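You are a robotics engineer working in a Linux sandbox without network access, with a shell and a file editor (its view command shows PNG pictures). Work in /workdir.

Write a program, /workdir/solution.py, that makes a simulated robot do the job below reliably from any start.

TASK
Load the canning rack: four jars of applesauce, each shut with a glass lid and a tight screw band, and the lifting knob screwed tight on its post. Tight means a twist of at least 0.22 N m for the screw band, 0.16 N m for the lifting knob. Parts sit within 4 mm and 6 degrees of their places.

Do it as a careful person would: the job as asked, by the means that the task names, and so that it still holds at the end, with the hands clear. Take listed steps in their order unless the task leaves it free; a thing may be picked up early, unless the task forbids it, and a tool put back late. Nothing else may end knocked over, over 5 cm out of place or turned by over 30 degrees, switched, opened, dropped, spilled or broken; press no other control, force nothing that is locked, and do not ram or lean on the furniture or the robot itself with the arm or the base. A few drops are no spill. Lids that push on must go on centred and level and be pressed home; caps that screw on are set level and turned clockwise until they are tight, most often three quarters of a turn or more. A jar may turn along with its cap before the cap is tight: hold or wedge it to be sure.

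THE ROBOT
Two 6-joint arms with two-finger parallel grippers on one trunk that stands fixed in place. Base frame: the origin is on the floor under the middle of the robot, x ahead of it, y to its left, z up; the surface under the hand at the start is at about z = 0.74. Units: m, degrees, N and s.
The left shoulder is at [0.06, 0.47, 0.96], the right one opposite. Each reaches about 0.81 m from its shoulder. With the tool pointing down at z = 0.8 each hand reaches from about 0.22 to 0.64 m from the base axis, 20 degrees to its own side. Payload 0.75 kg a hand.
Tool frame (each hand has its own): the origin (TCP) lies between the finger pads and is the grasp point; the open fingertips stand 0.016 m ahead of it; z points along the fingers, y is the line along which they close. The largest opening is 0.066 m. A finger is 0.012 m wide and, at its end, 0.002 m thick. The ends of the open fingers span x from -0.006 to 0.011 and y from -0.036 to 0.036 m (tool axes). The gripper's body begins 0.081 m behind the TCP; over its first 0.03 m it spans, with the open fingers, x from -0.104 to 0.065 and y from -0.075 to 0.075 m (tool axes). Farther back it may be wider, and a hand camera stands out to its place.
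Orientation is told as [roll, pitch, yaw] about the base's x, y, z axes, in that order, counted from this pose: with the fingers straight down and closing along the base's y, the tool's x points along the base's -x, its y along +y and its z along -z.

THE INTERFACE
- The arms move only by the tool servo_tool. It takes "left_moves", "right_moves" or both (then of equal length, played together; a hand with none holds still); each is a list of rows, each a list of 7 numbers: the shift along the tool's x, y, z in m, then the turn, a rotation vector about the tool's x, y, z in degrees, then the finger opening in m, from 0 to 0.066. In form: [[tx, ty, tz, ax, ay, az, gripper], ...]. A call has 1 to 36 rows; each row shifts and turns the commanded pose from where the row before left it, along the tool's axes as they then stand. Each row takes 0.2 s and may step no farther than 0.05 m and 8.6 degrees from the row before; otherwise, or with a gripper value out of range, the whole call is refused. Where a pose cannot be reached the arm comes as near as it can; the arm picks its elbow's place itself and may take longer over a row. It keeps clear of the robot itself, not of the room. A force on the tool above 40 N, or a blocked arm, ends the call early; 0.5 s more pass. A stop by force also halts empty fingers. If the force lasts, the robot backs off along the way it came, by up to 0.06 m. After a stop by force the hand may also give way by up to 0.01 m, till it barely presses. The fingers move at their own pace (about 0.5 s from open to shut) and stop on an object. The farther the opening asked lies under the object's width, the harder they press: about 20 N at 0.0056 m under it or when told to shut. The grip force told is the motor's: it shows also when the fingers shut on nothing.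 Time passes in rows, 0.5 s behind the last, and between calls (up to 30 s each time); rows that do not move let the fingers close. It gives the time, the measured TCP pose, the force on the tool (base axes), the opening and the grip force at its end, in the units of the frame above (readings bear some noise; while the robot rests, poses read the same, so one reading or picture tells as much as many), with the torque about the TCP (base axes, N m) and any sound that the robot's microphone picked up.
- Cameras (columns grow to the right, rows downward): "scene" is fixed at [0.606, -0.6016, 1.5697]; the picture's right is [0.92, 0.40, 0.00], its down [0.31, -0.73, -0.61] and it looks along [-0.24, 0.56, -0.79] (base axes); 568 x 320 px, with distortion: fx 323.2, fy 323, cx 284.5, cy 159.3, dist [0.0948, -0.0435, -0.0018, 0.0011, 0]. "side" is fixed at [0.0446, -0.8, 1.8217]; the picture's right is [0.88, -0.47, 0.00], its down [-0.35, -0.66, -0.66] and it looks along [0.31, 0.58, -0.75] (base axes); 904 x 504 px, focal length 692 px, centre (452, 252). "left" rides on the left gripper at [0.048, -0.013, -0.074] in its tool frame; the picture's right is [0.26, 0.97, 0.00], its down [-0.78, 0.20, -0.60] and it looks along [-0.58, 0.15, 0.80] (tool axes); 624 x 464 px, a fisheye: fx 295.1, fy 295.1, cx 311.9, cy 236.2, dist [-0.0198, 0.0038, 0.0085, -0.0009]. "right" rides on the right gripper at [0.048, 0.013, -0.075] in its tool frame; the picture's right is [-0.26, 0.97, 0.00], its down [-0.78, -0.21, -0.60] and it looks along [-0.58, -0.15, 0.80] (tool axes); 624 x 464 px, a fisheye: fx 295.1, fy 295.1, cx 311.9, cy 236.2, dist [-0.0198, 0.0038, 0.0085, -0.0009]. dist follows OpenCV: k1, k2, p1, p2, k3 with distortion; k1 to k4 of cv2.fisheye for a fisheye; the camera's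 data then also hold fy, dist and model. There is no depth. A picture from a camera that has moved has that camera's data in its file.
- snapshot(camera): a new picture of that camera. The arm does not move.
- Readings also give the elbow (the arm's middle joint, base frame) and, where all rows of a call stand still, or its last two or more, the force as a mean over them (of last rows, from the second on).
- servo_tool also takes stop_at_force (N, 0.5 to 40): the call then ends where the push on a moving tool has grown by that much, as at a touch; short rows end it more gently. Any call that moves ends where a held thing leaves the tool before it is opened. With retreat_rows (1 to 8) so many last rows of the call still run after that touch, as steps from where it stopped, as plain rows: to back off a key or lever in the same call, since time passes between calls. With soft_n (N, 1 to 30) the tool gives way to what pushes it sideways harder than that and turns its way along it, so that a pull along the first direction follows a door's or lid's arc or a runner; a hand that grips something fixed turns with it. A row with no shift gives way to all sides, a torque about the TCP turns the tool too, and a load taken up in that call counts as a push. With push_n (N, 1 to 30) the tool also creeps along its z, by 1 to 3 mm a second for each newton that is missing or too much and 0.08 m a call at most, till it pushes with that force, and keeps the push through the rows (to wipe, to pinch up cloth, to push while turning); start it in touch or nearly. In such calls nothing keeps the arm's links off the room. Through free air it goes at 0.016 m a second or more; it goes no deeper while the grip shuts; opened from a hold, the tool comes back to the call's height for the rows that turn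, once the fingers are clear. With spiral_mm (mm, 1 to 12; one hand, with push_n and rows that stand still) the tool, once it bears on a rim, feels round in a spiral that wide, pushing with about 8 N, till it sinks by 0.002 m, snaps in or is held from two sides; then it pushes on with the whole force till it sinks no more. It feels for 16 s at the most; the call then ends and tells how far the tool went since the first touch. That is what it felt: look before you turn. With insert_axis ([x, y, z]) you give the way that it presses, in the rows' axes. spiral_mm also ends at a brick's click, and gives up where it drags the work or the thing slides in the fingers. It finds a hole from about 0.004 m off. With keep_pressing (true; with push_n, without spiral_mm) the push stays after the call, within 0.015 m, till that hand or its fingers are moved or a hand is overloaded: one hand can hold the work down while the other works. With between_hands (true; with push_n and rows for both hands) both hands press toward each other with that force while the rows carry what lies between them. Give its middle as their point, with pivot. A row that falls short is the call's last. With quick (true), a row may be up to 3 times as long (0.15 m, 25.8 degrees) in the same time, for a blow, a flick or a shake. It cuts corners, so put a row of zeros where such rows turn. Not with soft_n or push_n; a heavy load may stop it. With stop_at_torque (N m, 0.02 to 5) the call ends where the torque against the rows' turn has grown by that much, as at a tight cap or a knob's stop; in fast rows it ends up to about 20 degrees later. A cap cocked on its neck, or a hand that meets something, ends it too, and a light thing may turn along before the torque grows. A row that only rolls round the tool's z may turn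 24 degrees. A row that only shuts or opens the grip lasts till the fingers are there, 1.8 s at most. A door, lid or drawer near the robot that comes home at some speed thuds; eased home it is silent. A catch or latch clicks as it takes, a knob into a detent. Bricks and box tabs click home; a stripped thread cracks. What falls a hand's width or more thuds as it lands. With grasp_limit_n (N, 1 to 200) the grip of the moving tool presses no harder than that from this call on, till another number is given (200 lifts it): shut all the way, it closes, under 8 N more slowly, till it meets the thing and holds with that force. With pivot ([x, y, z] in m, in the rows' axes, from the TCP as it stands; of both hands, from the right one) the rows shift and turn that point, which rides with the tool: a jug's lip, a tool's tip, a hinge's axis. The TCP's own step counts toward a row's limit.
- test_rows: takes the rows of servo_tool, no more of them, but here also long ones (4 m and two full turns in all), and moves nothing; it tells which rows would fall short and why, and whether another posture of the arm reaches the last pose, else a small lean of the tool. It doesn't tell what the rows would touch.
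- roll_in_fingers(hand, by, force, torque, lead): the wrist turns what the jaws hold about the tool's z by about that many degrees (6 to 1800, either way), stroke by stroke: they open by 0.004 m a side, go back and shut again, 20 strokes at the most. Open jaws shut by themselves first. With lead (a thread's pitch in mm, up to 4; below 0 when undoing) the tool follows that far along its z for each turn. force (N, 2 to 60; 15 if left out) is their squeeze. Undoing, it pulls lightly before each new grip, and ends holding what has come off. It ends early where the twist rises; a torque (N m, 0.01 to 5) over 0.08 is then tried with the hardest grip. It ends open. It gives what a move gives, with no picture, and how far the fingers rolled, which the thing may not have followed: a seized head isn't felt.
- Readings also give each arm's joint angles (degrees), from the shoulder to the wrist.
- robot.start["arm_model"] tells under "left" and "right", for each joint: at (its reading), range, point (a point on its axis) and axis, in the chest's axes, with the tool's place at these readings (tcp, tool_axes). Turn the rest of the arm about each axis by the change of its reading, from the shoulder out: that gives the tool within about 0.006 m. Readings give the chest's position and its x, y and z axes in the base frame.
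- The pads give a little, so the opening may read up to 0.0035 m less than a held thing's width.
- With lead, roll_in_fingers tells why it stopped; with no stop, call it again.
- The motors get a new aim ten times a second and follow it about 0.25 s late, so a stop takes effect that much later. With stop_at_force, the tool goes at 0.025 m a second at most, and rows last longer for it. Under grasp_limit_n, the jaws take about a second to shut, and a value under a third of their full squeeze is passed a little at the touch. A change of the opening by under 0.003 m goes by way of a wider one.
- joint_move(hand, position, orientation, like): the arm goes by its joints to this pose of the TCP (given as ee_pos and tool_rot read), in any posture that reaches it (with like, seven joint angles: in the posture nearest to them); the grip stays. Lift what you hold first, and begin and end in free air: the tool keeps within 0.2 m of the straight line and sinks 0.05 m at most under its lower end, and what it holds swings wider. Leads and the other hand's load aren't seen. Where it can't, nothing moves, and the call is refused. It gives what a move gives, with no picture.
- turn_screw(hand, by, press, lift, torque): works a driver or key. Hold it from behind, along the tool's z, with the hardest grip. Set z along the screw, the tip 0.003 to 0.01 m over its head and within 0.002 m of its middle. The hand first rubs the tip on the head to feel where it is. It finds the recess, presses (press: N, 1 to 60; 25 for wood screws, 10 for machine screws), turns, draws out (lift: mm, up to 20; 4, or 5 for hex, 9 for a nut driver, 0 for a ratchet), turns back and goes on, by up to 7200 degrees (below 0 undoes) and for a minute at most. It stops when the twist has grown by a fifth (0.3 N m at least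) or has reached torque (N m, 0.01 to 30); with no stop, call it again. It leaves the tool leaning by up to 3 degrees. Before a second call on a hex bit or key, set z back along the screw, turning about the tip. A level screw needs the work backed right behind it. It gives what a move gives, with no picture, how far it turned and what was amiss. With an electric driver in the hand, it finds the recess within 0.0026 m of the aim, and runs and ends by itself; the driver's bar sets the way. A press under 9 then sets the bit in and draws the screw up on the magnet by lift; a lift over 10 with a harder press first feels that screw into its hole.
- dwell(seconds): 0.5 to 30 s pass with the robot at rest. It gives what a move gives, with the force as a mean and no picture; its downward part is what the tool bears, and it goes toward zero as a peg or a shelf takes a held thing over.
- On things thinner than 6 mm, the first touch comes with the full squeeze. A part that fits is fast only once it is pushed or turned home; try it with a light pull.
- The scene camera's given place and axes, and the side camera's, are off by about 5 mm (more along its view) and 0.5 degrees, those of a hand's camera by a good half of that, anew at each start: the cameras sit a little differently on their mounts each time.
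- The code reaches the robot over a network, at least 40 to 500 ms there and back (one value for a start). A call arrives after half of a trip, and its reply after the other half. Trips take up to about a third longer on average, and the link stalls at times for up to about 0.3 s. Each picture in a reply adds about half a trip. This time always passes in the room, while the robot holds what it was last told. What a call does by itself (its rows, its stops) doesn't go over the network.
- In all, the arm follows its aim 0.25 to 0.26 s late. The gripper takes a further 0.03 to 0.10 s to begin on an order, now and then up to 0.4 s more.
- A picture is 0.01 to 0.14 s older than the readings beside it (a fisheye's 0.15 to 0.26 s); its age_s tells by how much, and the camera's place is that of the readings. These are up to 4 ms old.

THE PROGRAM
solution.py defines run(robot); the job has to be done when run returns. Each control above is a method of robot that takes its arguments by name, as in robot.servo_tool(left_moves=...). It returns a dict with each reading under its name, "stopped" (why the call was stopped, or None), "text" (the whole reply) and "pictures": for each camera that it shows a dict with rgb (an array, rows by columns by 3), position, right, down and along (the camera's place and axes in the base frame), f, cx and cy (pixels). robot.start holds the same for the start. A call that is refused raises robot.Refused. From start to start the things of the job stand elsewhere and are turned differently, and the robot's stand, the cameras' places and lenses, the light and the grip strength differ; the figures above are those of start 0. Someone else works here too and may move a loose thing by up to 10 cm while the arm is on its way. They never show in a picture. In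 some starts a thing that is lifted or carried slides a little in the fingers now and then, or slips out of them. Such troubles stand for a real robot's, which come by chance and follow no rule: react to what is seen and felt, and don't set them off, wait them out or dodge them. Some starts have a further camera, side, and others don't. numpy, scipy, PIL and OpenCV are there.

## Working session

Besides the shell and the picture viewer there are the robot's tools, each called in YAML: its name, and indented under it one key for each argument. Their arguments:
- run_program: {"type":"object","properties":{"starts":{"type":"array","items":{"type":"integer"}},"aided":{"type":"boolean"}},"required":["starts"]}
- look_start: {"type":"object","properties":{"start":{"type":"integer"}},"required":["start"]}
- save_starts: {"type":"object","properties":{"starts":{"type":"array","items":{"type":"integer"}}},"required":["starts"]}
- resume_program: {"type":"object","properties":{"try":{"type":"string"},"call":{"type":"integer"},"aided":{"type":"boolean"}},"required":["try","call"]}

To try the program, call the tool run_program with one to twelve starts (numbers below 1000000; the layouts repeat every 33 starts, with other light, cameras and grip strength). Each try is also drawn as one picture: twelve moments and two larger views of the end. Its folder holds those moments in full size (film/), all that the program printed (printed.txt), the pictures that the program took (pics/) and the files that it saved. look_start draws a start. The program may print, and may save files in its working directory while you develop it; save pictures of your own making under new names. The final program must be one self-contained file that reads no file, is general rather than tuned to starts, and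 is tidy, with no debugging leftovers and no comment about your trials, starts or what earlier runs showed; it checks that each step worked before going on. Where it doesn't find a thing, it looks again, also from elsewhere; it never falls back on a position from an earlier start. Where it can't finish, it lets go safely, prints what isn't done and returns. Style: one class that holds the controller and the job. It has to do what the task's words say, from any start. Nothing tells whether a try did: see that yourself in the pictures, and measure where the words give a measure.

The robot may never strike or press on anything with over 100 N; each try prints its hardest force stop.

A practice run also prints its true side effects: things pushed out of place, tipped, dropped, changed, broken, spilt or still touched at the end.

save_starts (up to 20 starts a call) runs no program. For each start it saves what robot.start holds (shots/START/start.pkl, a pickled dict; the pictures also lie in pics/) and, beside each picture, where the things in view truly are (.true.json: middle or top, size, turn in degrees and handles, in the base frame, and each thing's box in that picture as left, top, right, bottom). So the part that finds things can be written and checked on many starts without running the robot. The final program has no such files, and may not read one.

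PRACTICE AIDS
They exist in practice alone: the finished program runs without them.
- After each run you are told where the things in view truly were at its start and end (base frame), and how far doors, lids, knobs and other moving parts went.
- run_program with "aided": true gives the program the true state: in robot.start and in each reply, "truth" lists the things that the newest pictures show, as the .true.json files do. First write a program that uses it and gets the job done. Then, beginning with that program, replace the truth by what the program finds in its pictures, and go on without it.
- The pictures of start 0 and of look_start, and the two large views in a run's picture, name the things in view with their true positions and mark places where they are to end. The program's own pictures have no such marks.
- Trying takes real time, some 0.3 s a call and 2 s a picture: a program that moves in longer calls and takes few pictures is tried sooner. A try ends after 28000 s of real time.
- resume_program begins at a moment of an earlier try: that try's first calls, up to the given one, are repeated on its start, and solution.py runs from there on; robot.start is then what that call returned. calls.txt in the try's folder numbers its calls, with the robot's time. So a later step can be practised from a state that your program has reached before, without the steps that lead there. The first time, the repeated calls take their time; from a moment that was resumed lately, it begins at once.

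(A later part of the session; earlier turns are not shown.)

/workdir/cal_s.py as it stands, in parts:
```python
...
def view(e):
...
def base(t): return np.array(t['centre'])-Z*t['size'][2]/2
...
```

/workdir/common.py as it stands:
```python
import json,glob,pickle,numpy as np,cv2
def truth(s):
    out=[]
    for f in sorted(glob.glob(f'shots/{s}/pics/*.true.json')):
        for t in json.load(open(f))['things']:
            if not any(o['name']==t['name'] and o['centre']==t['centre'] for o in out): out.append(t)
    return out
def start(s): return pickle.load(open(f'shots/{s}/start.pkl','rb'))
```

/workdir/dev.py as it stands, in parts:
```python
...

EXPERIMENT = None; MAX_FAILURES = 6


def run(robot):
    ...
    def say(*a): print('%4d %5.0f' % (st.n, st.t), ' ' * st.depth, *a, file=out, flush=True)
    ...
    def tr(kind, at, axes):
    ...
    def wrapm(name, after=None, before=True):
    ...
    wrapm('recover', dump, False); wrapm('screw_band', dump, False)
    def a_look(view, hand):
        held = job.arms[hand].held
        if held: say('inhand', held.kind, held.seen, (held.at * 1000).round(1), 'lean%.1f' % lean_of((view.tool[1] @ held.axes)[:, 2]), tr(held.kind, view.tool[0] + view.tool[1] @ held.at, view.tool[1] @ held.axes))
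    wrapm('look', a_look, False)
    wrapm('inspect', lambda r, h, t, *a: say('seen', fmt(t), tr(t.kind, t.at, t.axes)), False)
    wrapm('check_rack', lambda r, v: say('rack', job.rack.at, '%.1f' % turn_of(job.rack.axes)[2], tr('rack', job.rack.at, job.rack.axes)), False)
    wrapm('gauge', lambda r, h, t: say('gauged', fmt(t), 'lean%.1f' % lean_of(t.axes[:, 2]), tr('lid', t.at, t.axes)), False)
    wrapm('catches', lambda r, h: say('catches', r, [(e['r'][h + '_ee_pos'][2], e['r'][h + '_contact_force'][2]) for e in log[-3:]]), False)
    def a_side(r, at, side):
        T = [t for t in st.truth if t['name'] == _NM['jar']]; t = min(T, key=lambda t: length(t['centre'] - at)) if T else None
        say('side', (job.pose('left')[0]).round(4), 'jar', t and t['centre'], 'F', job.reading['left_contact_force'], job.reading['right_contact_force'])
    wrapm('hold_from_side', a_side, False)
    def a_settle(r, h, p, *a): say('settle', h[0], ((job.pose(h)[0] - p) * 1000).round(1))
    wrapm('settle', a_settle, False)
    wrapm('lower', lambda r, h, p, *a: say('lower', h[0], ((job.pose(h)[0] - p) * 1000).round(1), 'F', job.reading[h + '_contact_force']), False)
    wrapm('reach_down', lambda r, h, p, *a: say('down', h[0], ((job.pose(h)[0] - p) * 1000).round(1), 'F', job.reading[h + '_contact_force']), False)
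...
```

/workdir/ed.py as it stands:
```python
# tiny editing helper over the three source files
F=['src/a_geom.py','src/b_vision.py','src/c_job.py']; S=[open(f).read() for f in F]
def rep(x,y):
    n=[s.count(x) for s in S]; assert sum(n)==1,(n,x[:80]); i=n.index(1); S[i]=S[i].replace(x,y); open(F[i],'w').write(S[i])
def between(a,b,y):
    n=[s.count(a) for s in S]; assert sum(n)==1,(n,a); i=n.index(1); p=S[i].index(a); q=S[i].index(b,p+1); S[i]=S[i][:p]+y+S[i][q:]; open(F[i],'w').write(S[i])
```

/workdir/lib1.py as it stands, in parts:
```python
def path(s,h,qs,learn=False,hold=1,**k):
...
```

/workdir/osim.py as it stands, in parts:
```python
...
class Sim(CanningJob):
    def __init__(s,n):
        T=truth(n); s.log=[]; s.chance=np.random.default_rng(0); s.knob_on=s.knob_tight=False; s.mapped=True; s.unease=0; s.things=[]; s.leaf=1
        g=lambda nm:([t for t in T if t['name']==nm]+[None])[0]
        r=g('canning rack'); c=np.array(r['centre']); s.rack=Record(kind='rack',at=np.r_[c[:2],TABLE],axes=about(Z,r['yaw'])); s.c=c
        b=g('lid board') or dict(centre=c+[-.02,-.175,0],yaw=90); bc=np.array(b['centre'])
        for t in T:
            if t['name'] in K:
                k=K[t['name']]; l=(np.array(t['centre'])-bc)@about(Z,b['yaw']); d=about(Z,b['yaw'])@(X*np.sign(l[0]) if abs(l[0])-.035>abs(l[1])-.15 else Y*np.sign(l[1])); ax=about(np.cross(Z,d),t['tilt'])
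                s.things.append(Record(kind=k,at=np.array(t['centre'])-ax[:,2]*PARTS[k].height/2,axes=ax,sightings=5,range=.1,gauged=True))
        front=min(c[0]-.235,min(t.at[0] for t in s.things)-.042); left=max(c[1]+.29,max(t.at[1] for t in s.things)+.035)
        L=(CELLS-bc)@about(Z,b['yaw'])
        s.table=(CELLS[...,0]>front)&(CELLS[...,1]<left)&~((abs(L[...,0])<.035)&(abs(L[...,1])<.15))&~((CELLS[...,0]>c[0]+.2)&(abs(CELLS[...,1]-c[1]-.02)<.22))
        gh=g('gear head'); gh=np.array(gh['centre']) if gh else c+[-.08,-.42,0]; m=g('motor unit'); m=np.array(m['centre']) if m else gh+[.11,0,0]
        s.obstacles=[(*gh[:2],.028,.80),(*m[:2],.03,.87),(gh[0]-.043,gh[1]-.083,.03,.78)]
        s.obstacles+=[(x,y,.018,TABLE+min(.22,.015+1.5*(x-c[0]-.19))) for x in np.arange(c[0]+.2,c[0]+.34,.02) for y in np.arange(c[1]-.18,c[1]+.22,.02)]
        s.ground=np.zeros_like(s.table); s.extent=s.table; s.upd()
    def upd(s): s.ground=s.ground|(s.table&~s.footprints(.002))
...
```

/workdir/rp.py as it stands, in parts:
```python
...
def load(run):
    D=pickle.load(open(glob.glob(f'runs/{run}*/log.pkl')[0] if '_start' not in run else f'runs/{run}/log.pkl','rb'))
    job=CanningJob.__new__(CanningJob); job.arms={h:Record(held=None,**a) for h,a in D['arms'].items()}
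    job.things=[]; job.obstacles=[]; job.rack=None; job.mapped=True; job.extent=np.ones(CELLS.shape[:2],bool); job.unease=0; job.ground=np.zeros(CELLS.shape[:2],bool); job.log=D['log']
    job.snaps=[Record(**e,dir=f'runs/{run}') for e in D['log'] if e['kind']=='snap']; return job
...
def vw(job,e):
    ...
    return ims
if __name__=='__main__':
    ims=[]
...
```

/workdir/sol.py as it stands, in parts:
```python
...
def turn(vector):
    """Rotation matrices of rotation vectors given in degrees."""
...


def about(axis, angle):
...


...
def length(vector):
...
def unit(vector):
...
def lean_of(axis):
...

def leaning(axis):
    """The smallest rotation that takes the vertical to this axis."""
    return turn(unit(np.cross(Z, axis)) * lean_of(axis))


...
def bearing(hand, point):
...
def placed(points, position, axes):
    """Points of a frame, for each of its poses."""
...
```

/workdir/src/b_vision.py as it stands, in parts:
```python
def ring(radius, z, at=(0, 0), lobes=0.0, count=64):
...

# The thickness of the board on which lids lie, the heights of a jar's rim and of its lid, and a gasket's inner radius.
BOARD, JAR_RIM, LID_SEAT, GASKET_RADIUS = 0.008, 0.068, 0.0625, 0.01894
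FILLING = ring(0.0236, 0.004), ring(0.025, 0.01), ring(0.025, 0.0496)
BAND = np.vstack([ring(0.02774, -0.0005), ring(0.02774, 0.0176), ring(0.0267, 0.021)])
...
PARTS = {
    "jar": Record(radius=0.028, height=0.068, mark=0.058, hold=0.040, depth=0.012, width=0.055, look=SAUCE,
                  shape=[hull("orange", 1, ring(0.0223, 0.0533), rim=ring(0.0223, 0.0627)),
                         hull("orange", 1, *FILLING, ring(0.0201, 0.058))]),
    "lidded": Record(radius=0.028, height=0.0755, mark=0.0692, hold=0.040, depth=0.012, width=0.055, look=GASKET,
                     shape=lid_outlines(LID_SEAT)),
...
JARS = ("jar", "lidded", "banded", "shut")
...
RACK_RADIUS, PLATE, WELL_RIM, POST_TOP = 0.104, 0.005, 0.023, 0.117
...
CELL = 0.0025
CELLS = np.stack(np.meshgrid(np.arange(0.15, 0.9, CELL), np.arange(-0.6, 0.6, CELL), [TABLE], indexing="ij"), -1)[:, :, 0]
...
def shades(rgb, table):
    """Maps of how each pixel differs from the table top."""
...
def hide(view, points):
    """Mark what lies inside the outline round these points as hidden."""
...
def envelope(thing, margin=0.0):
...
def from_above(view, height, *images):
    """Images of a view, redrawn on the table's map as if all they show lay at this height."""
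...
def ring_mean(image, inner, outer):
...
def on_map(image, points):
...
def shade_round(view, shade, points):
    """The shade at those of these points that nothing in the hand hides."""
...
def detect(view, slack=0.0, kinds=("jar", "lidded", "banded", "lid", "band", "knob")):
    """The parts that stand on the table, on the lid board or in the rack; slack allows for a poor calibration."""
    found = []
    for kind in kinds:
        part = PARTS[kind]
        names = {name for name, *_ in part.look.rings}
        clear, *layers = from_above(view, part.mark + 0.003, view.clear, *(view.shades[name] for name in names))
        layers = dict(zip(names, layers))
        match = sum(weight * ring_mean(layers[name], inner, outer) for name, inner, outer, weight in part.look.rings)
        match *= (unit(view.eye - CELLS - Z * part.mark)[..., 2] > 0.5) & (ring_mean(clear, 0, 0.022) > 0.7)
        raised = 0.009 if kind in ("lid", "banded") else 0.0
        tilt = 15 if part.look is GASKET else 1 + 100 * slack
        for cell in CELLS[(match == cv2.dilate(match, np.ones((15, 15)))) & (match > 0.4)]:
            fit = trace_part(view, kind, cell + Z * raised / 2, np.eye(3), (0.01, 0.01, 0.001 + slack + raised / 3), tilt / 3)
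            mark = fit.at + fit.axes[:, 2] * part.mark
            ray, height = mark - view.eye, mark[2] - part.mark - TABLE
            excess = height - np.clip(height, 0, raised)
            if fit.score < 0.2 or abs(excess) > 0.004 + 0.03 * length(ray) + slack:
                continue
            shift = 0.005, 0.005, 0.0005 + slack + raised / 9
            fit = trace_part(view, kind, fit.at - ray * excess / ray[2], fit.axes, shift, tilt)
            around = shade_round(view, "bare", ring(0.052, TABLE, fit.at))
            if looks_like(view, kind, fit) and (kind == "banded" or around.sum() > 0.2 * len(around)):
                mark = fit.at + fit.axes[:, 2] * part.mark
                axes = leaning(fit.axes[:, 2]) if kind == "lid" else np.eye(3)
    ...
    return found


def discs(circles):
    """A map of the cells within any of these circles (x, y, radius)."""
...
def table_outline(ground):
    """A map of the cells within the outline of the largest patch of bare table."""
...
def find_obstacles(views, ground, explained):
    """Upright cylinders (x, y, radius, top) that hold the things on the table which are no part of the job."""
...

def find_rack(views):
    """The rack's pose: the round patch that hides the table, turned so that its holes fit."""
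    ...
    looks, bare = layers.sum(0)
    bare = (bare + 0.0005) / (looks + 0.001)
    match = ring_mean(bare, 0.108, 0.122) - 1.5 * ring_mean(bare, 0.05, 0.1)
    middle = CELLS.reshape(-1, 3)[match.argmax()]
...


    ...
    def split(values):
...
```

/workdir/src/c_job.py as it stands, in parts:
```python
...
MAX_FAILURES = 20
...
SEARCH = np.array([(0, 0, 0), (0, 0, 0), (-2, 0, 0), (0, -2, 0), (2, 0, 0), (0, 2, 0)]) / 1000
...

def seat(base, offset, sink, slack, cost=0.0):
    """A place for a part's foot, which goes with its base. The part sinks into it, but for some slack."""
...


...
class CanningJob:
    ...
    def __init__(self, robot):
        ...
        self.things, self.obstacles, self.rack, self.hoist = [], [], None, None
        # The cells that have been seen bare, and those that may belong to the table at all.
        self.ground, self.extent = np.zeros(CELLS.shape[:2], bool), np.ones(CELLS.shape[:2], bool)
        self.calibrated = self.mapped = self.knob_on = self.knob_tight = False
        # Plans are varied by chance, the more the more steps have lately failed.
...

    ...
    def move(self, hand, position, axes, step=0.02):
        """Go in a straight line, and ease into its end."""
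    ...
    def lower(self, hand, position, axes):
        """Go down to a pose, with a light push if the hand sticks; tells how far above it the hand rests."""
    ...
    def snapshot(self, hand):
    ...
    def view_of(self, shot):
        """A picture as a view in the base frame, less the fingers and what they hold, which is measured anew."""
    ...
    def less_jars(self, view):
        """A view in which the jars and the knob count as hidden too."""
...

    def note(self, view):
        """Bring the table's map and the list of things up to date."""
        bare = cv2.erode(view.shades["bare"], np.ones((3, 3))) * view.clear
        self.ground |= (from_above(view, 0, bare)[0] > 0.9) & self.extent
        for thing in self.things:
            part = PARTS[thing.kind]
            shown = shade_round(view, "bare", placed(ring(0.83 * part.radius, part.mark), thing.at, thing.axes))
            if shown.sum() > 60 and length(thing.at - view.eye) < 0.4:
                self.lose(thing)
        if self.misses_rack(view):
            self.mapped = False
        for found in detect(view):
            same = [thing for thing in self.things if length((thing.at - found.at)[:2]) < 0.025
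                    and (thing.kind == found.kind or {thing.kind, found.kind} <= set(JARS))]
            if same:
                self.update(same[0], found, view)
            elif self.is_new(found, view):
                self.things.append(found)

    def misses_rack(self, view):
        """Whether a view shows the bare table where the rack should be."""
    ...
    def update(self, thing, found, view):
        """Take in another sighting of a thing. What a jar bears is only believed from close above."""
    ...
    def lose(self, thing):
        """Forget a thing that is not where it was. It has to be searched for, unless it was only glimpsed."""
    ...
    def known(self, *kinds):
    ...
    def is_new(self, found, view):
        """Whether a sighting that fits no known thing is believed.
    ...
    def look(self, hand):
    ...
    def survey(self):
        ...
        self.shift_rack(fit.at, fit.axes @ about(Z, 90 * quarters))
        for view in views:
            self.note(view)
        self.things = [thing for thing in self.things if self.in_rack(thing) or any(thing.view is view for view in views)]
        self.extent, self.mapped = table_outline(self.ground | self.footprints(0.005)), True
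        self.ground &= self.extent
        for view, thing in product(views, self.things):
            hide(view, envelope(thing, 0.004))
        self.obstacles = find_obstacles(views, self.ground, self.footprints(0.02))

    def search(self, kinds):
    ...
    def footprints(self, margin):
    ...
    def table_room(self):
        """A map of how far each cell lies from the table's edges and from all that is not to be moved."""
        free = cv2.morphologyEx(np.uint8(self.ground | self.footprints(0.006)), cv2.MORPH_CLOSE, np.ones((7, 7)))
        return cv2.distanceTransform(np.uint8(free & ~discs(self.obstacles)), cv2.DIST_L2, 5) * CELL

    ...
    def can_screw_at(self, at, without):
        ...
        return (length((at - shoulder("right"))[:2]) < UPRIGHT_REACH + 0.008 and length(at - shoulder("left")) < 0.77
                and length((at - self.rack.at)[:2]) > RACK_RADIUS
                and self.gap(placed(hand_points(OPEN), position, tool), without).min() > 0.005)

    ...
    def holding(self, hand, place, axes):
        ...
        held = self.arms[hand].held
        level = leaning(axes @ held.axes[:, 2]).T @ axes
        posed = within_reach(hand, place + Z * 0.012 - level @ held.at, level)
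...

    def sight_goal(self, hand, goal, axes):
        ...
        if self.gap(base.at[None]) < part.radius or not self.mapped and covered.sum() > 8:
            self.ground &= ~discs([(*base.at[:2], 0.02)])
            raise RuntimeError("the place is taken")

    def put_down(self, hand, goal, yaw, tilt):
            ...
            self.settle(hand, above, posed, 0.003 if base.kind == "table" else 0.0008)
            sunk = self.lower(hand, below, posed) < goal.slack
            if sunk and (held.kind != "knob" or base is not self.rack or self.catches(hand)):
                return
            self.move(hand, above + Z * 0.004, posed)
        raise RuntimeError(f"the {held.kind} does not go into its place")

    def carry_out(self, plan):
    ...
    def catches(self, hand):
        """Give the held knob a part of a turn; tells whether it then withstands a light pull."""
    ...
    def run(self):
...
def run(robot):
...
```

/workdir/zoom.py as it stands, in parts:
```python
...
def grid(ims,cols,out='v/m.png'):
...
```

```bash
cd /workdir && grep -n "jar.*->table" runs/031_start114/ev.txt | cut -c1-150; grep -A32 "PLAN left jar.*->table" runs/031_start114/ev.txt | grep -v "seen\|grip" | head -70 | cut -c1-150
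```

```text
5:  36    76  carry_out PLAN left jar[0.341 0.21  0.74 ]->table [ 0.325 -0.138  0.74 ] t30 y-40/0 c21.8
70: 169   440  carry_out PLAN left jar[0.353 0.317 0.74 ]->table [ 0.338 -0.     0.74 ] t0 y-10/0 c12.5
141: 319   813  carry_out PLAN left jar[0.529 0.284 0.74 ]->table [ 0.338 -0.013  0.74 ] t0 y-10/0 c12.3
208: 462  1168  carry_out PLAN left jar[0.642 0.304 0.74 ]->table [ 0.338 -0.025  0.74 ] t10 y0/0 c14.7
  36    76  carry_out PLAN left jar[0.341 0.21  0.74 ]->table [ 0.325 -0.138  0.74 ] t30 y-40/0 c21.8
  43   124   settle l [-0.8  0.4  0.1]
  45   130   down l [ 1.9  0.5 -0.5] F [-1.9, 2.3, -1.2]
  48   137   inhand jar False [26.1 -0.  39.4] lean0.7 err[-1.4 -0.7  0.2] tilt0
  52   149   settle l [ 0.4  1.6 -1.5]
  53   151   lower l [-0.3 -1.4  1.4] F [0.3, -3.1, -3.3]
  57   158  carry_out PLAN right lid[0.349 0.028 0.743]->jar [ 0.326 -0.139  0.803] t0 y-20/0 c0.4
  66   181   gauged lid[0.351 0.021 0.74 ] lean0.0 err[-1.4  1.   0.5] tilt0
  66   181  carry_out PLAN right lid[0.351 0.021 0.74 ]->jar [ 0.326 -0.139  0.803] t0 y-10/0 c0.8
  69   188   settle r [ 0.5  0.3 -0.7]
  71   192   down r [-1.  -1.8 -0.2] F [-3.1, -5.4, -0.5]
  74   197   inhand lid True [ 3.6 -0.5 19.8] lean1.3 err[-1.7  0.4  0.3] tilt0
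  76   204   settle r [-0.5 -0.2  1.1]
  77   206   lower r [-0.1 -0.2  0.4] F [0.0, 0.2, 0.0]
  81   213  carry_out PLAN right band[ 0.333 -0.26   0.74 ]->lidded [ 0.326 -0.139  0.802] t0 y0/0 c0.0
  86   224   settle r [0.  0.9 0.3]
  88   229   down r [ 0.3 -1.1  1. ] F [-1.6, -3.0, -0.3]
  91   234   inhand band True [ 3.9 -0.5 19.7] lean2.0 err[-1.6 -0.1 -0.1] tilt1
  93   240   settle r [-0.6 -0.2  0.3]
  95   246   lower r [2.  1.5 1.8] F [0.7, -1.1, 0.5]
  99   252  screw_band banded[ 0.328 -0.137  0.743]
 105   266   settle r [ 0.2 -0.8 -0.1]
--
 169   440  carry_out PLAN left jar[0.353 0.317 0.74 ]->table [ 0.338 -0.     0.74 ] t0 y-10/0 c12.5
 175   454   settle l [-0.6 -0.1  0.1]
 177   458   settle l [-0.2  0.6  0. ]
 179   464   down l [ 1.  -1.1  0.2] F [-2.9, 1.2, -1.4]
 182   470   inhand jar True [ 7.7  0.9 43.1] lean1.3 err[-1.9  1.1  1.4] tilt3
 185   480   settle l [ 0.3 -0.7  2. ]
 187   485   lower l [ 0.8 -0.9  2.3] F [0.6, -1.1, 2.1]
 191   491  carry_out PLAN right lid[ 0.532 -0.117  0.746]->jar [ 0.34  -0.002  0.803] t0 y30/0 c0.4
 200   514   gauged lid[ 0.536 -0.117  0.746] lean18.0 err[-1.5  1.1  0. ] tilt18
 200   514  carry_out PLAN right lid[ 0.536 -0.117  0.746]->jar [ 0.34  -0.002  0.803] t0 y30/0 c0.6
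 203   522   settle r [-0.7 -0.1 -1.3]
 205   526   down r [1.4 0.  2.3] F [-2.5, -1.7, -0.3]
 208   531   inhand lid True [ 5.5 -0.5 21.8] lean4.5 err[-1.5  1.2 -0.6] tilt5
 212   543   settle r [-0.2 -0.4 -0.1]
 214   548   lower r [0.2 1.3 2.7] F [-4.5, -7.6, -0.4]
 218   555  carry_out PLAN right band[ 0.425 -0.154  0.74 ]->lidded [0.339 0.001 0.803] t0 y20/0 c0.2
 226   576   settle r [-0.2  0.7  0.2]
 228   580   down r [-0.2  0.2 -0.5] F [-2.8, -3.8, -1.7]
 231   585   inhand band True [ 4.1 -0.9 18.5] lean6.7 err[-1.9  0.8  0.1] tilt6
 234   594   settle r [-0.2  0.4  0. ]
 236   600   lower r [0.6 1.4 2.5] F [0.0, 0.2, 0.9]
 240   606  screw_band banded[0.338 0.002 0.743]
--
 319   813  carry_out PLAN left jar[0.529 0.284 0.74 ]->table [ 0.338 -0.013  0.74 ] t0 y-10/0 c12.3
 326   830   settle l [ 0.4  0.7 -1.2]
 328   836   down l [ 0.6 -0.7 -0.7] F [-3.7, 1.4, -1.1]
 331   843   inhand jar True [ 6.7  0.4 42.6] lean4.5 err[-1.7  0.6  0.2] tilt6
 334   852   settle l [ 0.1  0.6 -1.5]
 336   857   lower l [ 0.4 -1.2  2.2] F [-2.6, 6.3, -1.7]
 340   864  carry_out PLAN right lid[ 0.695 -0.162  0.743]->jar [ 0.34  -0.015  0.803] t40 y0/-20 c8.5
 349   889   gauged lid[ 0.704 -0.169  0.74 ] lean0.0 err[-0.4  0.9  0.5] tilt0
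 349   889  carry_out PLAN right lid[ 0.704 -0.169  0.74 ]->jar [ 0.34  -0.015  0.803] t45 y-10/-40 c8.6
 352   896   settle r [ 0.7 -0.4  0.4]
 354   900   down r [1.1 0.  2.1] F [2.2, 1.5, -0.6]
 357   907   inhand lid True [15.  -0.3 19. ] lean1.4 err[-0.6  0.7  1.8] tilt1
 361   919   settle r [0.5 0.4 0.7]
 363   924   lower r [1.  1.6 2.3] F [-1.2, -0.7, 1.7]
 367   930  carry_out PLAN right band[ 0.568 -0.202  0.74 ]->lidded [ 0.341 -0.013  0.802] t30 y-70/0 c7.7
 375   952   settle r [0.2 0.4 0.8]
 377   956   down r [2.  0.6 1.4] F [5.8, 3.5, -1.3]
 380   964   inhand band True [13.4 -0.7 18.6] lean2.5 err[-2.1  0.9  1.3] tilt1
 384   975   settle r [ 0.5  0.  -0.1]
 386   981   lower r [-0.1  1.9  3.1] F [-0.7, -0.4, 0.5]
 390   987  screw_band banded[ 0.342 -0.007  0.741]
 395   999   settle r [0.2 0.7 2.2]
--
 462  1168  carry_out PLAN left jar[0.642 0.304 0.74 ]->table [ 0.338 -0.025  0.74 ] t10 y0/0 c14.7
```

```bash
cd /workdir && awk '$1>=462 && $1<=545' runs/031_start114/ev.txt | cut -c1-150
```

```text
 462  1168   seen shut[0.466 0.043 0.745] err[-2.3  1.2  0. ] tilt0
 462  1168  carry_out PLAN left jar[0.642 0.304 0.74 ]->table [ 0.338 -0.025  0.74 ] t10 y0/0 c14.7
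 465  1174   seen jar[0.641 0.305 0.74 ] err[-1.1  1.6  0.1] tilt0
 469  1186   settle l [-0.1  0.4  1.3]
 471  1192   down l [-0.6 -0.3 -1.8] F [-7.9, 2.3, -1.0]
 472  1193   grip l 0.0552 33.0
 474  1201   inhand jar True [12.3  0.4 42.1] lean1.9 err[-1.7  0.8  0.5] tilt1
 476  1207   settle l [ 2.7  0.1 -0.7]
 478  1213   lower l [ 2.8 -5.4  9. ] F [-1.4, 2.0, 5.8]
 481  1218   inhand jar True [12.1  0.4 42.2] lean1.7 err[-1.8  0.4  0.7] tilt0
 483  1224   settle l [-0.8  0.4 -1. ]
 485  1230   lower l [ 0.5 -4.3  8.8] F [-0.5, 1.5, 4.8]
 488  1234   inhand jar True [11.4  0.5 42.3] lean1.0 err[-1.4  1.3  1.2] tilt1
 490  1240   settle l [-0.6  0.3 -0.6]
 492  1246   lower l [ 1.4 -4.9  8.9] F [-1.4, 1.6, 6.6]
 495  1251   inhand jar True [11.3  0.5 42.2] lean1.0 err[-1.7  0.4  1.3] tilt1
 497  1257   settle l [ 0.  -0.1 -0.5]
 499  1263   lower l [ 1.  -3.5  8.6] F [-4.2, 8.4, 4.4]
 502  1268   inhand jar True [10.8  0.4 42.3] lean1.6 err[-1.7  0.7  0.9] tilt2
 504  1274   settle l [-1.3  0.2 -0.6]
 506  1280   lower l [ 1.  -4.1  8.8] F [-4.4, 8.2, 4.6]
 509  1284   inhand jar True [10.5  0.5 42.2] lean2.3 err[-1.   0.3  0.7] tilt3
 512  1293   settle l [-0.5  0.4 -2.5]
 514  1298   lower l [ 0.5 -0.8  2.1] F [-3.6, 6.3, -2.5]
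 518  1305   seen jar[ 0.339 -0.025  0.74 ] err[ 0. -0.  0.] tilt0
 518  1305  carry_out PLAN right lid[ 0.654 -0.083  0.745]->jar [ 0.339 -0.025  0.803] t60 y0/-70 c14.1 BOLD
 533  1339   gauged lid[ 0.653 -0.085  0.755] lean22.1 err[-6.4 -1.2  8.1] tilt22
 533  1339  carry_out PLAN right lid[ 0.653 -0.085  0.755]->jar [ 0.339 -0.025  0.803] t60 y0/-70 c13.5 BOLD
 536  1346   settle r [ 0.9 -0.3  1.4]
 538  1350   down r [0.7 0.1 0. ] F [7.4, 3.5, -2.1]
 539  1352   grip r 0.0472 18.6
 541  1360   inhand lid True [14.8  0.  23.9] lean2.7 err[-1.7 -0.   1.4] tilt1
 543  1363   inhand lid True [13.4 -0.1 27.5] lean21.2 err[ 1.4 -1.2 -0.5] tilt17
 543  1363   seen jar[ 0.341 -0.025  0.74 ] err[ 1.6 -0.4 -0. ] tilt0
```

```bash
cd /workdir && cat > t49.py <<'E'
from rp import *
import os
from multiprocessing import Pool
def one(run):
    job=load(run); g0=np.zeros(CELLS.shape[:2],bool); g1=g0.copy(); B=None
    first=[e for e in job.snaps if e.things][0]
    yes=np.zeros(g0.shape); no=np.zeros(g0.shape)
    for i,e in enumerate(job.snaps):
        B=B or ([t for t in e.truth if t['name']=='lid board']+[None])[0]
        v=vw(job,e); nxt=job.snaps[min(i+1,len(job.snaps)-1)]
        if i<16: nxt=first
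        bare=cv2.erode(v.shades['bare'],np.ones((3,3)))
        g0|=from_above(v,0,bare*v.clear)[0]>.9
        for k,at,ax in nxt.things:
            t=Record(kind=k,at=at,axes=ax)
            if (envelope(t)-v.eye).dot(v.axes[:,2]).min()>0: hide(v,envelope(t,.004))
        b,c=from_above(v,0,bare*v.clear,v.clear)
        g1|=b>.9
    L=(CELLS-B['centre'])@about(Z,B['yaw']); board=(abs(L[...,0])<.033)&(abs(L[...,1])<.148)
    ims=[]
    for g in (g0,g1):
        im=np.zeros(g.shape+(3,),np.uint8); im[g]=(90,140,90); im[board&~g]=(200,200,200); im[board&g]=(0,0,255)
        im=np.ascontiguousarray(im[::-1,::-1][20:,60:420]); cv2.putText(im,run[4:],(3,15),0,.5,(0,255,255)); ims.append(im)
    return ims,(run,(board&g0).sum(),(board&g1).sum(),B['size'])
if __name__=='__main__':
    R=Pool(2).map(one,[os.path.basename(d) for d in sorted(glob.glob('runs/031_start*'))])
    for r in R: print(r[1])
    grid(sum([r[0] for r in R],[]),6)
E
time python t49.py
```

```text
('031_start100', np.int64(1269), np.int64(656), [0.07, 0.3, 0.008])
('031_start103', np.int64(1410), np.int64(814), [0.07, 0.3, 0.008])
('031_start107', np.int64(938), np.int64(488), [0.07, 0.3, 0.008])
('031_start109', np.int64(1266), np.int64(808), [0.07, 0.3, 0.008])
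('031_start113', np.int64(1686), np.int64(633), [0.07, 0.3, 0.008])
('031_start114', np.int64(2349), np.int64(902), [0.07, 0.3, 0.008])
('031_start120', np.int64(1882), np.int64(1157), [0.07, 0.3, 0.008])
('031_start125', np.int64(1178), np.int64(858), [0.07, 0.3, 0.008])
('031_start127', np.int64(1754), np.int64(809), [0.07, 0.3, 0.008])
('031_start129', np.int64(2029), np.int64(1013), [0.07, 0.3, 0.008])
('031_start131', np.int64(2405), np.int64(1388), [0.07, 0.3, 0.008])
('031_start152', np.int64(1659), np.int64(721), [0.07, 0.3, 0.008])
real	0m48.389s
user	1m25.867s
sys	0m7.775s
```

View /workdir/v/m.png

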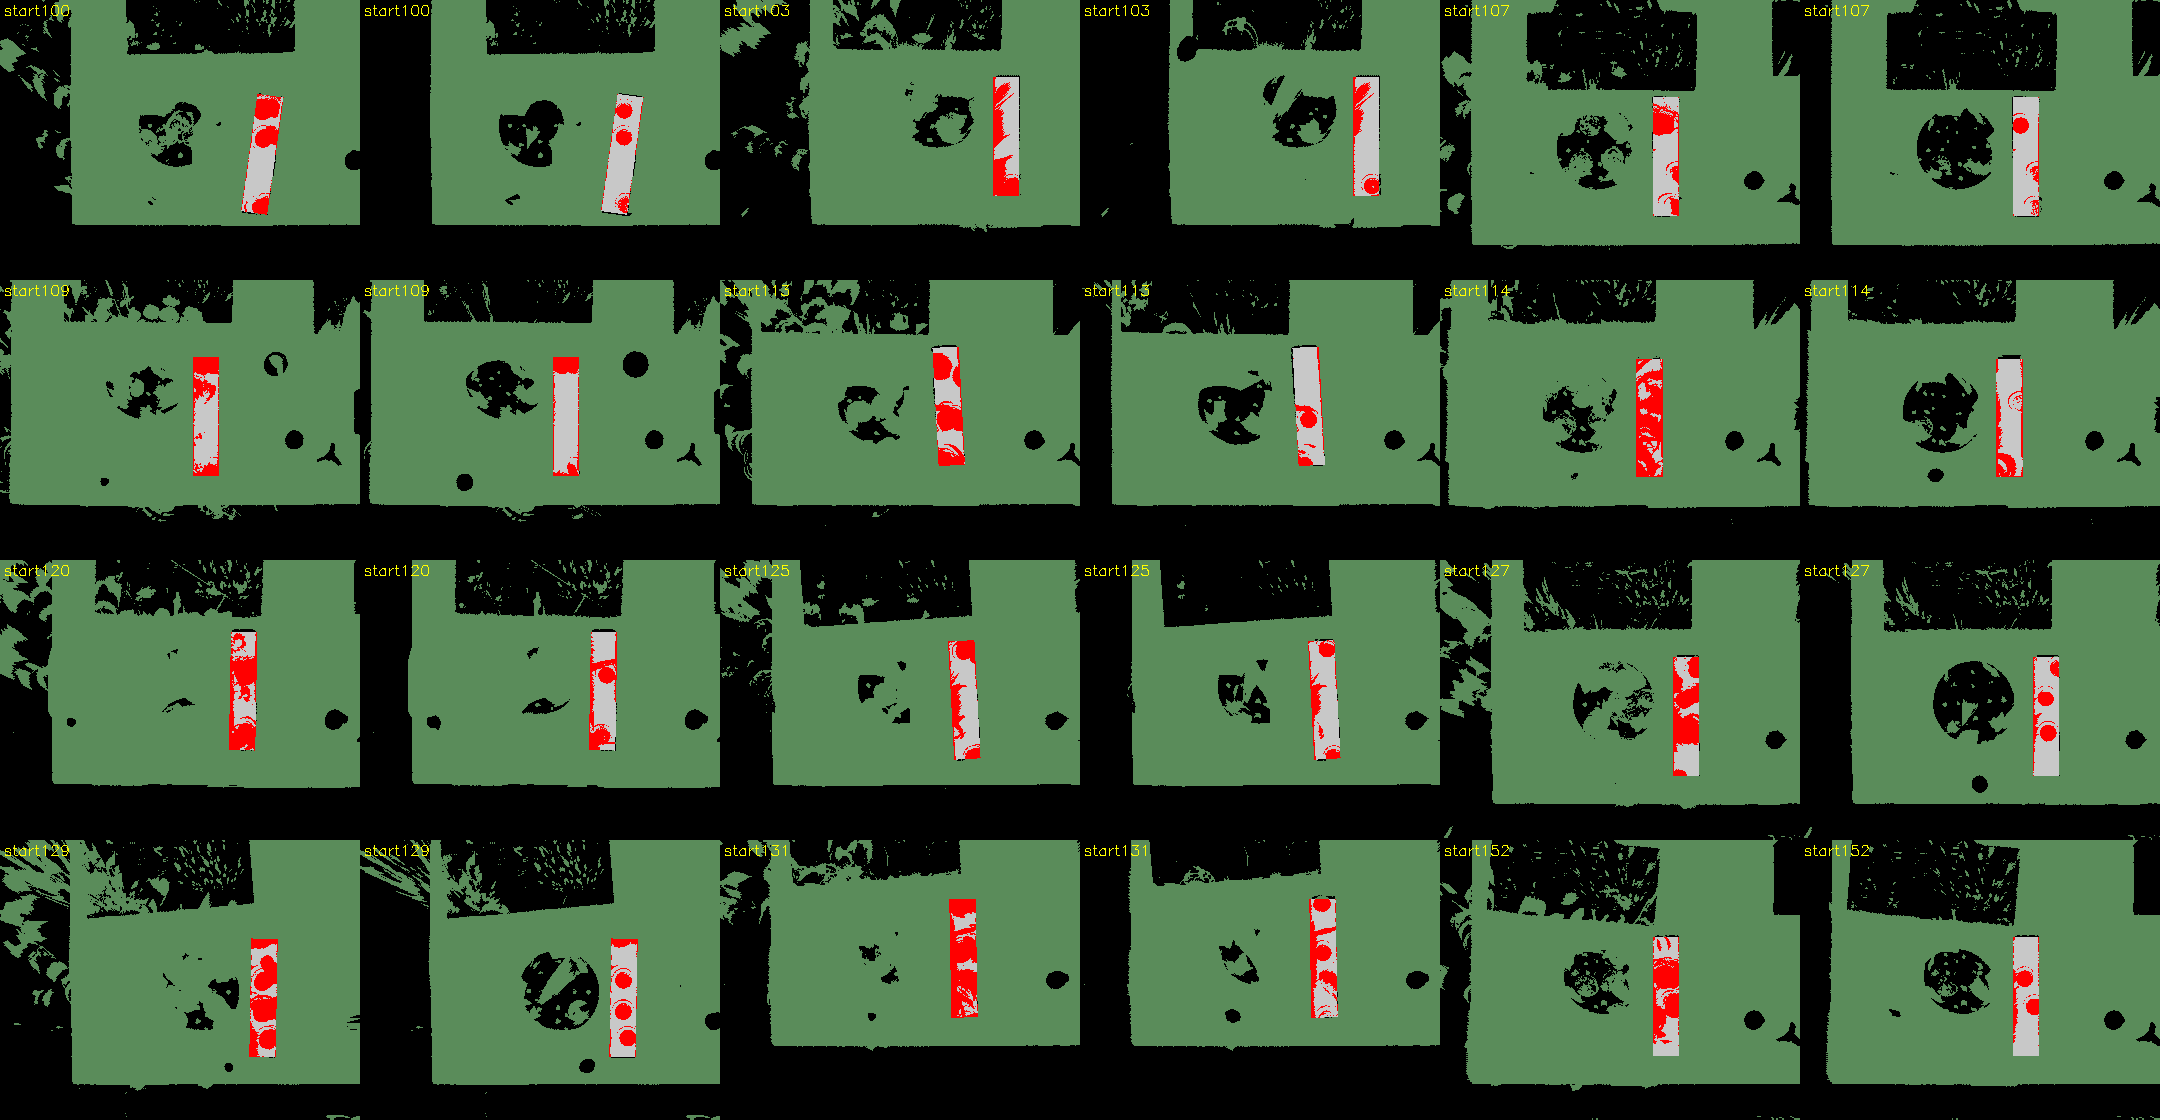

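```bash
cd /workdir && python - <<'E'
from ed import *
between('def find_rack(views):','    match = ring_mean(bare, 0.108','''def bare_share(views, height):
    """A map of the share of these views that show the table's colour at this height."""
    layers = np.array([from_above(view, height, view.clear, view.shades["bare"] * view.clear) for view in views])
    looks, bare = layers.sum(0)
    return (bare + 0.0005) / (looks + 0.001)


def find_board(views):
    """A map of the cells under the lid board: a long patch with bare table all round it."""
    bare, best = bare_share(views, BOARD), -np.inf
    offsets = np.moveaxis(np.mgrid[-70:71, -70:71, :1], 0, -1)[:, :, 0] * CELL
    for axes in about(Z, np.arange(0, 180, 1.5)):
        outside = (abs(offsets @ axes)[..., :2] - BOARD_REACH).max(-1)
        inner, outer = outside < 0, (outside > 0.002) & (outside < 0.015)
        match = cv2.filter2D(bare, -1, outer / outer.sum() - inner / inner.sum(), borderType=cv2.BORDER_CONSTANT)
        if match.max() > best:
            best, pose = match.max(), (CELLS.reshape(-1, 3)[match.argmax()], axes)
    return (abs((CELLS - pose[0]) @ pose[1])[..., :2] < BOARD_REACH + 0.002).all(-1) & (best > 0.35)


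def find_rack(views):
    """The rack's pose: the round patch that hides the table, turned so that its holes fit."""
    bare = bare_share(views, PLATE / 2)
''')
rep('''# The thickness of the board on which lids lie, the heights of a jar's rim and of its lid, and a gasket's inner radius.
BOARD, JAR_RIM, LID_SEAT, GASKET_RADIUS = 0.008, 0.068, 0.0625, 0.01894
''','''# The thickness of the board on which lids lie, and how far it reaches from its middle.
BOARD, BOARD_REACH = 0.008, np.array([0.15, 0.035])
# The heights of a jar's rim and of its lid, and a gasket's inner radius.
JAR_RIM, LID_SEAT, GASKET_RADIUS = 0.068, 0.0625, 0.01894
''')
E
cat > t50.py <<'E'
from rp import *
import os,re
from multiprocessing import Pool
def one(run):
    job=load(run); out=[]
    L=open(f'runs/{run}/ev.txt').read().split('\n')
    ends=[int(l.split()[0]) for l in L if ' obstacles ' in l]
    for n in ends:
        S=[e for e in job.snaps if e.n<=n][-16:]
        B=[t for e in S for t in e.truth if t['name']=='lid board']
        if not B: continue
        B=B[-1]; views=[vw(job,e) for e in S]; t=time.time(); m=find_board(views); t=time.time()-t
        Lc=(CELLS-B['centre'])@about(Z,B['yaw']); board=(abs(Lc[...,0])<.035)&(abs(Lc[...,1])<.15)
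        d=cv2.distanceTransform(np.uint8(~m),cv2.DIST_L2,5)[board].max()*2.5 if m.any() else -1
        out.append('%d:%.1f'%(n,d))
    return run,out,t
if __name__=='__main__':
    for r in Pool(2).map(one,[os.path.basename(d) for d in sorted(glob.glob('runs/029_start*')+glob.glob('runs/03[01]_start*'))]): print(*r)
E
time python t50.py
```

```text
multiprocessing.pool.RemoteTraceback: 
"""
Traceback (most recent call last):
  File "/workdir/t50.py", line 5, in one
    job=load(run); out=[]
  File "/workdir/rp.py", line 7, in load
    D=pickle.load(open(glob.glob(f'runs/{run}*/log.pkl')[0] if '_start' not in run else f'runs/{run}/log.pkl','rb'))
                  ~~~~^^^^^^^^^^^^^^^^^^^^^^^^^^^^^^^^^^^^^^^^^^^^^^^^^^^^^^^^^^^^^^^^^^^^^^^^^^^^^^^^^^^^^^^^^^^^^
FileNotFoundError: [Errno 2] No such file or directory: 'runs/029_start42/log.pkl'
"""

The above exception was the direct cause of the following exception:

Traceback (most recent call last):
  File "/workdir/t50.py", line 18, in <module>
    for r in Pool(2).map(one,[os.path.basename(d) for d in sorted(glob.glob('runs/029_start*')+glob.glob('runs/03[01]_start*'))]): print(*r)
             ~~~~~~~~~~~^^^^^^^^^^^^^^^^^^^^^^^^^^^^^^^^^^^^^^^^^^^^^^^^^^^^^^^^^^^^^^^^^^^^^^^^^^^^^^^^^^^^^^^^^^^^^^^^^^^^^^^^^
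FileNotFoundError: [Errno 2] No such file or directory: 'runs/029_start42/log.pkl'

real	0m35.513s
user	0m57.545s
sys	0m1.685s
```

```bash
cd /workdir && sed -i "s#glob.glob('runs/029_start\*')+glob.glob('runs/03\[01\]_start\*'))#[os.path.dirname(f) for f in glob.glob('runs/029_start*/log.pkl')+glob.glob('runs/03[01]_start*/log.pkl')])#" t50.py && time python t50.py; df -h /workdir | tail -1; du -sh runs
```

```text
029_start33 ['36:2.5'] 1.364166021347046
029_start73 ['36:0.0'] 1.21431565284729
030_start52 ['36:0.0', '538:0.0'] 1.3520355224609375
030_start7 ['36:0.0', '537:0.0'] 1.347156286239624
031_start100 ['36:2.5', '77:2.5'] 1.3464410305023193
031_start103 ['36:2.5'] 1.4536643028259277
031_start107 ['36:5.0'] 1.2996649742126465
031_start109 ['36:0.0', '190:0.0', '613:0.0', '709:0.0', '761:0.0', '807:0.0'] 1.399461030960083
031_start113 ['36:2.5', '112:2.5'] 1.1269779205322266
031_start114 ['36:0.0'] 1.378072738647461
031_start120 ['36:0.0', '497:0.0'] 1.4744811058044434
031_start125 ['36:0.0'] 1.868833065032959
031_start127 ['36:0.0', '556:0.0', '687:0.0', '739:0.0', '793:0.0'] 1.367128610610962
031_start129 ['36:0.0', '422:0.0', '608:0.0'] 1.0046517848968506
031_start131 ['36:0.0', '210:2.5'] 1.5615508556365967
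031_start152 ['36:0.0', '126:0.0'] 1.36897873878479
/dev/vda        252G  3.6G   78G   5% /
2.0G	runs
real	0m36.502s
user	1m4.238s
sys	0m2.170s
```

```bash
cd /workdir && cat > t51.py <<'E'
from rp import *
import os
for f in sorted(glob.glob('runs/03[01]_start*/log.pkl')):
    job=load(f.split('/')[1]); out=[]
    for nm in ('lid board','canning rack','gear head','motor unit'):
        last=None
        for e in job.snaps:
            for t in e.truth:
                if t['name']==nm:
                    if last is not None and length(np.array(t['centre'])-last)>.004: out.append('%s@%d%s'%(nm[:4],e.n,(np.array(t['centre'])-last).round(3)[:2]))
                    last=np.array(t['centre'])
    print(f.split('/')[1],*out)
E
python t51.py
```

```text
030_start52 cann@671[-0.031  0.03 ]
030_start7 cann@676[-0.151 -0.029]
031_start100 cann@671[-0.078  0.075]
031_start103 cann@638[-0.069 -0.039]
031_start107 cann@616[-0.023  0.023]
031_start109 cann@152[ 0.06  -0.018]
031_start113 cann@690[-0.061  0.054]
031_start114 cann@661[-0.029  0.024]
031_start120 lid @664[-0.001 -0.006] cann@664[-0.16  -0.035]
031_start125 cann@649[-0.079  0.074]
031_start127
031_start129 cann@750[-0.019 -0.02 ]
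031_start131 cann@764[-0.111  0.096] cann@832[ 0.012 -0.001] cann@864[-0.01   0.012]
031_start152 cann@72[ 0.043 -0.021] cann@687[-0.051  0.045]
```

```bash
cd /workdir && python - <<'E'
from ed import *
# maps
rep('''        # The cells that have been seen bare, and those that may belong to the table at all.
        self.ground, self.extent = np.zeros(CELLS.shape[:2], bool), np.ones(CELLS.shape[:2], bool)
''','''        self.clear_maps()
''')
rep('''    def note(self, view):
        """Bring the table's map and the list of things up to date."""
        bare = cv2.erode(view.shades["bare"], np.ones((3, 3))) * view.clear
        self.ground |= (from_above(view, 0, bare)[0] > 0.9) & self.extent
        for thing in self.things:
            part = PARTS[thing.kind]
            shown = shade_round(view, "bare", placed(ring(0.83 * part.radius, part.mark), thing.at, thing.axes))
            if shown.sum() > 60 and length(thing.at - view.eye) < 0.4:
                self.lose(thing)
        if self.misses_rack(view):
            self.mapped = False
        for found in detect(view):
            same = [thing for thing in self.things if length((thing.at - found.at)[:2]) < 0.025
                    and (thing.kind == found.kind or {thing.kind, found.kind} <= set(JARS))]
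            if same:
                self.update(same[0], found, view)
            elif self.is_new(found, view):
                self.things.append(found)
''','''    def clear_maps(self):
        """The cells that have been seen bare, those where nothing can stand, and those of the table as a whole."""
        self.ground, self.blocked, self.extent = (np.full(CELLS.shape[:2], value) for value in (False, False, True))

    def note(self, view):
        """Bring the list of things and the table's map up to date."""
        sightings = detect(view)
        for thing in self.things:
            if is_gone(view, thing) and not any(is_same(thing, found) for found in sightings):
                self.lose(thing)
        for found in sightings:
            same = [thing for thing in self.things if is_same(thing, found)]
            if same:
                self.update(same[0], found, view)
            elif self.is_new(found, view):
                self.things.append(found)
        if self.misses_rack(view):
            self.mapped = False
        bare = cv2.erode(view.shades["bare"], np.ones((3, 3))) * self.less_jars(view).clear
        self.ground |= (from_above(view, 0, bare)[0] > 0.9) & self.extent & ~self.blocked
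''')
rep('''def seat(base, offset''','''def is_same(thing, found):
    alike = thing.kind == found.kind or {thing.kind, found.kind} <= set(JARS)
    return alike and length((thing.at - found.at)[:2]) < 0.025


def is_gone(view, thing):
    """Whether a close view shows the bare table where a thing's round feature should be."""
    part = PARTS[thing.kind]
    feature = placed(ring(np.mean(part.look.rings[0][1:3]), part.mark), thing.at, thing.axes)
    return length(thing.at - view.eye) < 0.4 and shade_round(view, "bare", feature).sum() > 60


def seat(base, offset''')
rep('''        for view in views:
            self.note(view)
        self.things = [thing''','''        self.clear_maps()
        for view in views:
            self.note(view)
        self.things = [thing''')
rep('''        self.extent, self.mapped = table_outline(self.ground | self.footprints(0.005)), True
        self.ground &= self.extent
''','''        self.extent, self.blocked = table_outline(self.ground | self.footprints(0.005)), find_board(views)
        self.ground &= self.extent & ~self.blocked
''')
rep('''        self.obstacles = find_obstacles(views, self.ground, self.footprints(0.02))
''','''        self.obstacles, self.mapped = find_obstacles(views, self.ground, self.footprints(0.02) | self.blocked), True
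''')
rep('np.uint8(free & ~discs(self.obstacles))','np.uint8(free & ~self.blocked & ~discs(self.obstacles))')
rep('''                and length((at - self.rack.at)[:2]) > RACK_RADIUS
''','''                and length((at - self.rack.at)[:2]) > RACK_RADIUS and on_map(self.table_room(), at[None]) > 0.025
''')
rep('''            self.ground &= ~discs([(*base.at[:2], 0.02)])
            raise RuntimeError("the place is taken")
''','''            self.shun(base.at)

    def shun(self, place):
        self.blocked |= discs([(*place[:2], 0.02)])
        raise RuntimeError("the place is taken")
''')
rep('''            sunk = self.lower(hand, below, posed) < goal.slack
            if sunk and (held.kind != "knob" or base is not self.rack or self.catches(hand)):
                return
            self.move(hand, above + Z * 0.004, posed)
        raise RuntimeError(f"the {held.kind} does not go into its place")
''','''            if self.lower(hand, below, posed) < goal.slack and self.sits(hand, base):
                return
            self.move(hand, above + Z * 0.004, posed)
            if base.kind == "table" and tries > 1:
                self.shun(base.at)
        raise RuntimeError(f"the {held.kind} does not go into its place")

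    def sits(self, hand, base):
        """Whether a lid or a band has stayed level as it went onto its jar, and whether the knob is on its stud."""
        held = self.arms[hand].held
        if base.kind in JARS:
            axes = self.view_of(self.snapshot(hand)).tool[1]
            return lean_of(axes @ held.axes[:, 2]) < 12
        return held.kind != "knob" or base is not self.rack or self.catches(hand)
''')
rep('''def leaning(axis):
    """The smallest rotation that takes the vertical to this axis."""
    return turn(unit(np.cross(Z, axis)) * lean_of(axis))''','''def leaning(axis, most=180):
    """The smallest rotation that takes the vertical to this axis, or toward it by so many degrees."""
    return turn(unit(np.cross(Z, axis)) * min(lean_of(axis), most))''')
rep('level = leaning(axes @ held.axes[:, 2]).T @ axes','level = leaning(axes @ held.axes[:, 2], 25).T @ axes')
E
sed -i 's/job.ground=np.zeros(CELLS.shape\[:2\],bool);/job.clear_maps();/' rp.py
sed -i 's/s.ground=np.zeros_like(s.table); s.extent=s.table; s.upd()/s.clear_maps(); s.extent=s.table; s.blocked=(abs(L[...,0])<.037)\&(abs(L[...,1])<.152); s.upd()/' osim.py
time python osim.py
```

```text
0 23 leaf0.092 1s shut>RL40 shut>RR40 DRAG0.13 knob>TR0 h 7
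1 22 leaf0.042 2s knob>TL0 DRAG0.11 h 9
2 22 leaf0.083 3s DRAG0.09 h 9
3 22 leaf0.073 2s DRAG0.04 h 7
4 23 leaf0.041 4s shut>RR40 jar>TL40 knob>TR0 DRAG0.09 h 9
5 22 leaf0.064 3s DRAG0.02 h 12
6 23 leaf0.062 2s knob>TL0 DRAG0.09 h 9
7 24 leaf0.085 1s shut>RR50 jar>TL40 lidR60BOLD shut>TR0 DRAG0.16 knob>TR40 h 7
8 22 leaf0.102 2s DRAG0.04 h 12
9 22 leaf0.063 2s lidR45 knob>TL0 DRAG0.09 h 9
10 23 leaf0.080 2s lid>TL0 bandR10BOLD!-6 DRAG0.05 h 7
11 22 leaf0.087 2s DRAG0.05 h 7
12 23 leaf0.086 2s shut>RR40 DRAG0.08 knob>TR0 h 7
13 22 leaf0.084 2s DRAG0.03 h 9
14 23 leaf0.075 2s shut>RR40 DRAG0.08 knob>TL15 h 7
15 23 leaf0.029 1s lidR45 lidR60BOLD bandR40 knob>TL0 DRAG0.04 h 9
16 22 leaf0.078 1s DRAG0.07 h 9
17 23 leaf0.082 2s DRAG0.05 knob>TL0 h 8
18 22 leaf0.045 1s DRAG0.04 h 9
19 22 leaf0.072 2s lidR40 DRAG0.04 h 9
20 22 leaf0.071 2s bandR40 DRAG0.03 h 7
21 22 leaf0.101 2s shut>RR40 shut>RL40 lidR45 DRAG0.13 h 8
22 22 leaf0.077 2s DRAG0.05 h 9
23 22 leaf0.089 2s shut>RL40 DRAG0.08 h 9
24 23 leaf0.063 2s DRAG0.04 knob>TL0 h 9
25 22 leaf0.048 2s DRAG0.10 h 8
26 23 leaf0.083 2s shut>RR40 DRAG0.11 knob>TR0 h 7
27 21 leaf0.085 1s  h 9
28 22 leaf0.087 3s DRAG0.07 h 12
29 23 leaf0.100 2s DRAG0.08 knob>TL0 h 9
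30 18 leaf0.045 3s FAIL no hand can take a band to its place h 7
31 22 leaf0.069 2s DRAG0.05 h 9
32 23 leaf0.082 1s shut>RL45 shut>RR50 bandR50BOLD knob>TL0 DRAG0.15 h 8
real	0m41.901s
user	1m20.793s
sys	0m0.244s
```

```bash
cd /workdir && cat build.sh; python - <<'E'
s=open('dev.py').read()
s=s.replace("EXPERIMENT = None; MAX_FAILURES = 6\n",'''def stress(job, say):
    rng = np.random.default_rng(int(job.reading['left_ee_pos'][0] * 1e4)); put = job.put_down; count = {}
    def put_down(hand, goal, *a):
        SEARCH[:2] = 0; kind = job.arms[hand].held.kind; count[kind] = count.get(kind, 0) + 1
        if goal.base.kind in JARS and count[kind] == 1:
            for i in (0, 1): SEARCH[i] = about(Z, rng.choice([0, 180, 0, 180, 90, 270]) + rng.uniform(-30, 30) + bearing(hand, goal.base.at) + a[0]) @ X * rng.uniform(.003, .0065)
            say('OFFSETS', SEARCH[0], SEARCH[1])
        return put(hand, goal, *a)
    job.put_down = put_down; job.missing = lambda: [] if job.known('shut') else ['x']
    job.run()


EXPERIMENT = stress; MAX_FAILURES = 4
''')
s=s.replace("    wrapm('catches',","""    def a_sits(r, h, base):
        held = job.arms[h].held; p, a = job.pose(h)
        if base.kind in JARS: say('sits', r, held.kind, held.seen, (held.at * 1000).round(1), 'lean%.1f' % lean_of(a @ held.axes[:, 2]), tr(held.kind, p + a @ held.at, a @ held.axes))
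    wrapm('sits', a_sits, False)
    wrapm('catches',""")
open('dev.py','w').write(s)
E
sh build.sh && python -c "import solution"
```

```text
cd /workdir; cat src/a_geom.py src/b_vision.py src/c_job.py > sol.py
if [ "$1" = final ]; then cp sol.py solution.py; else cat sol.py dev.py > solution.py; fi
python -c "import solution" && wc -l solution.py
1830 solution.py
```

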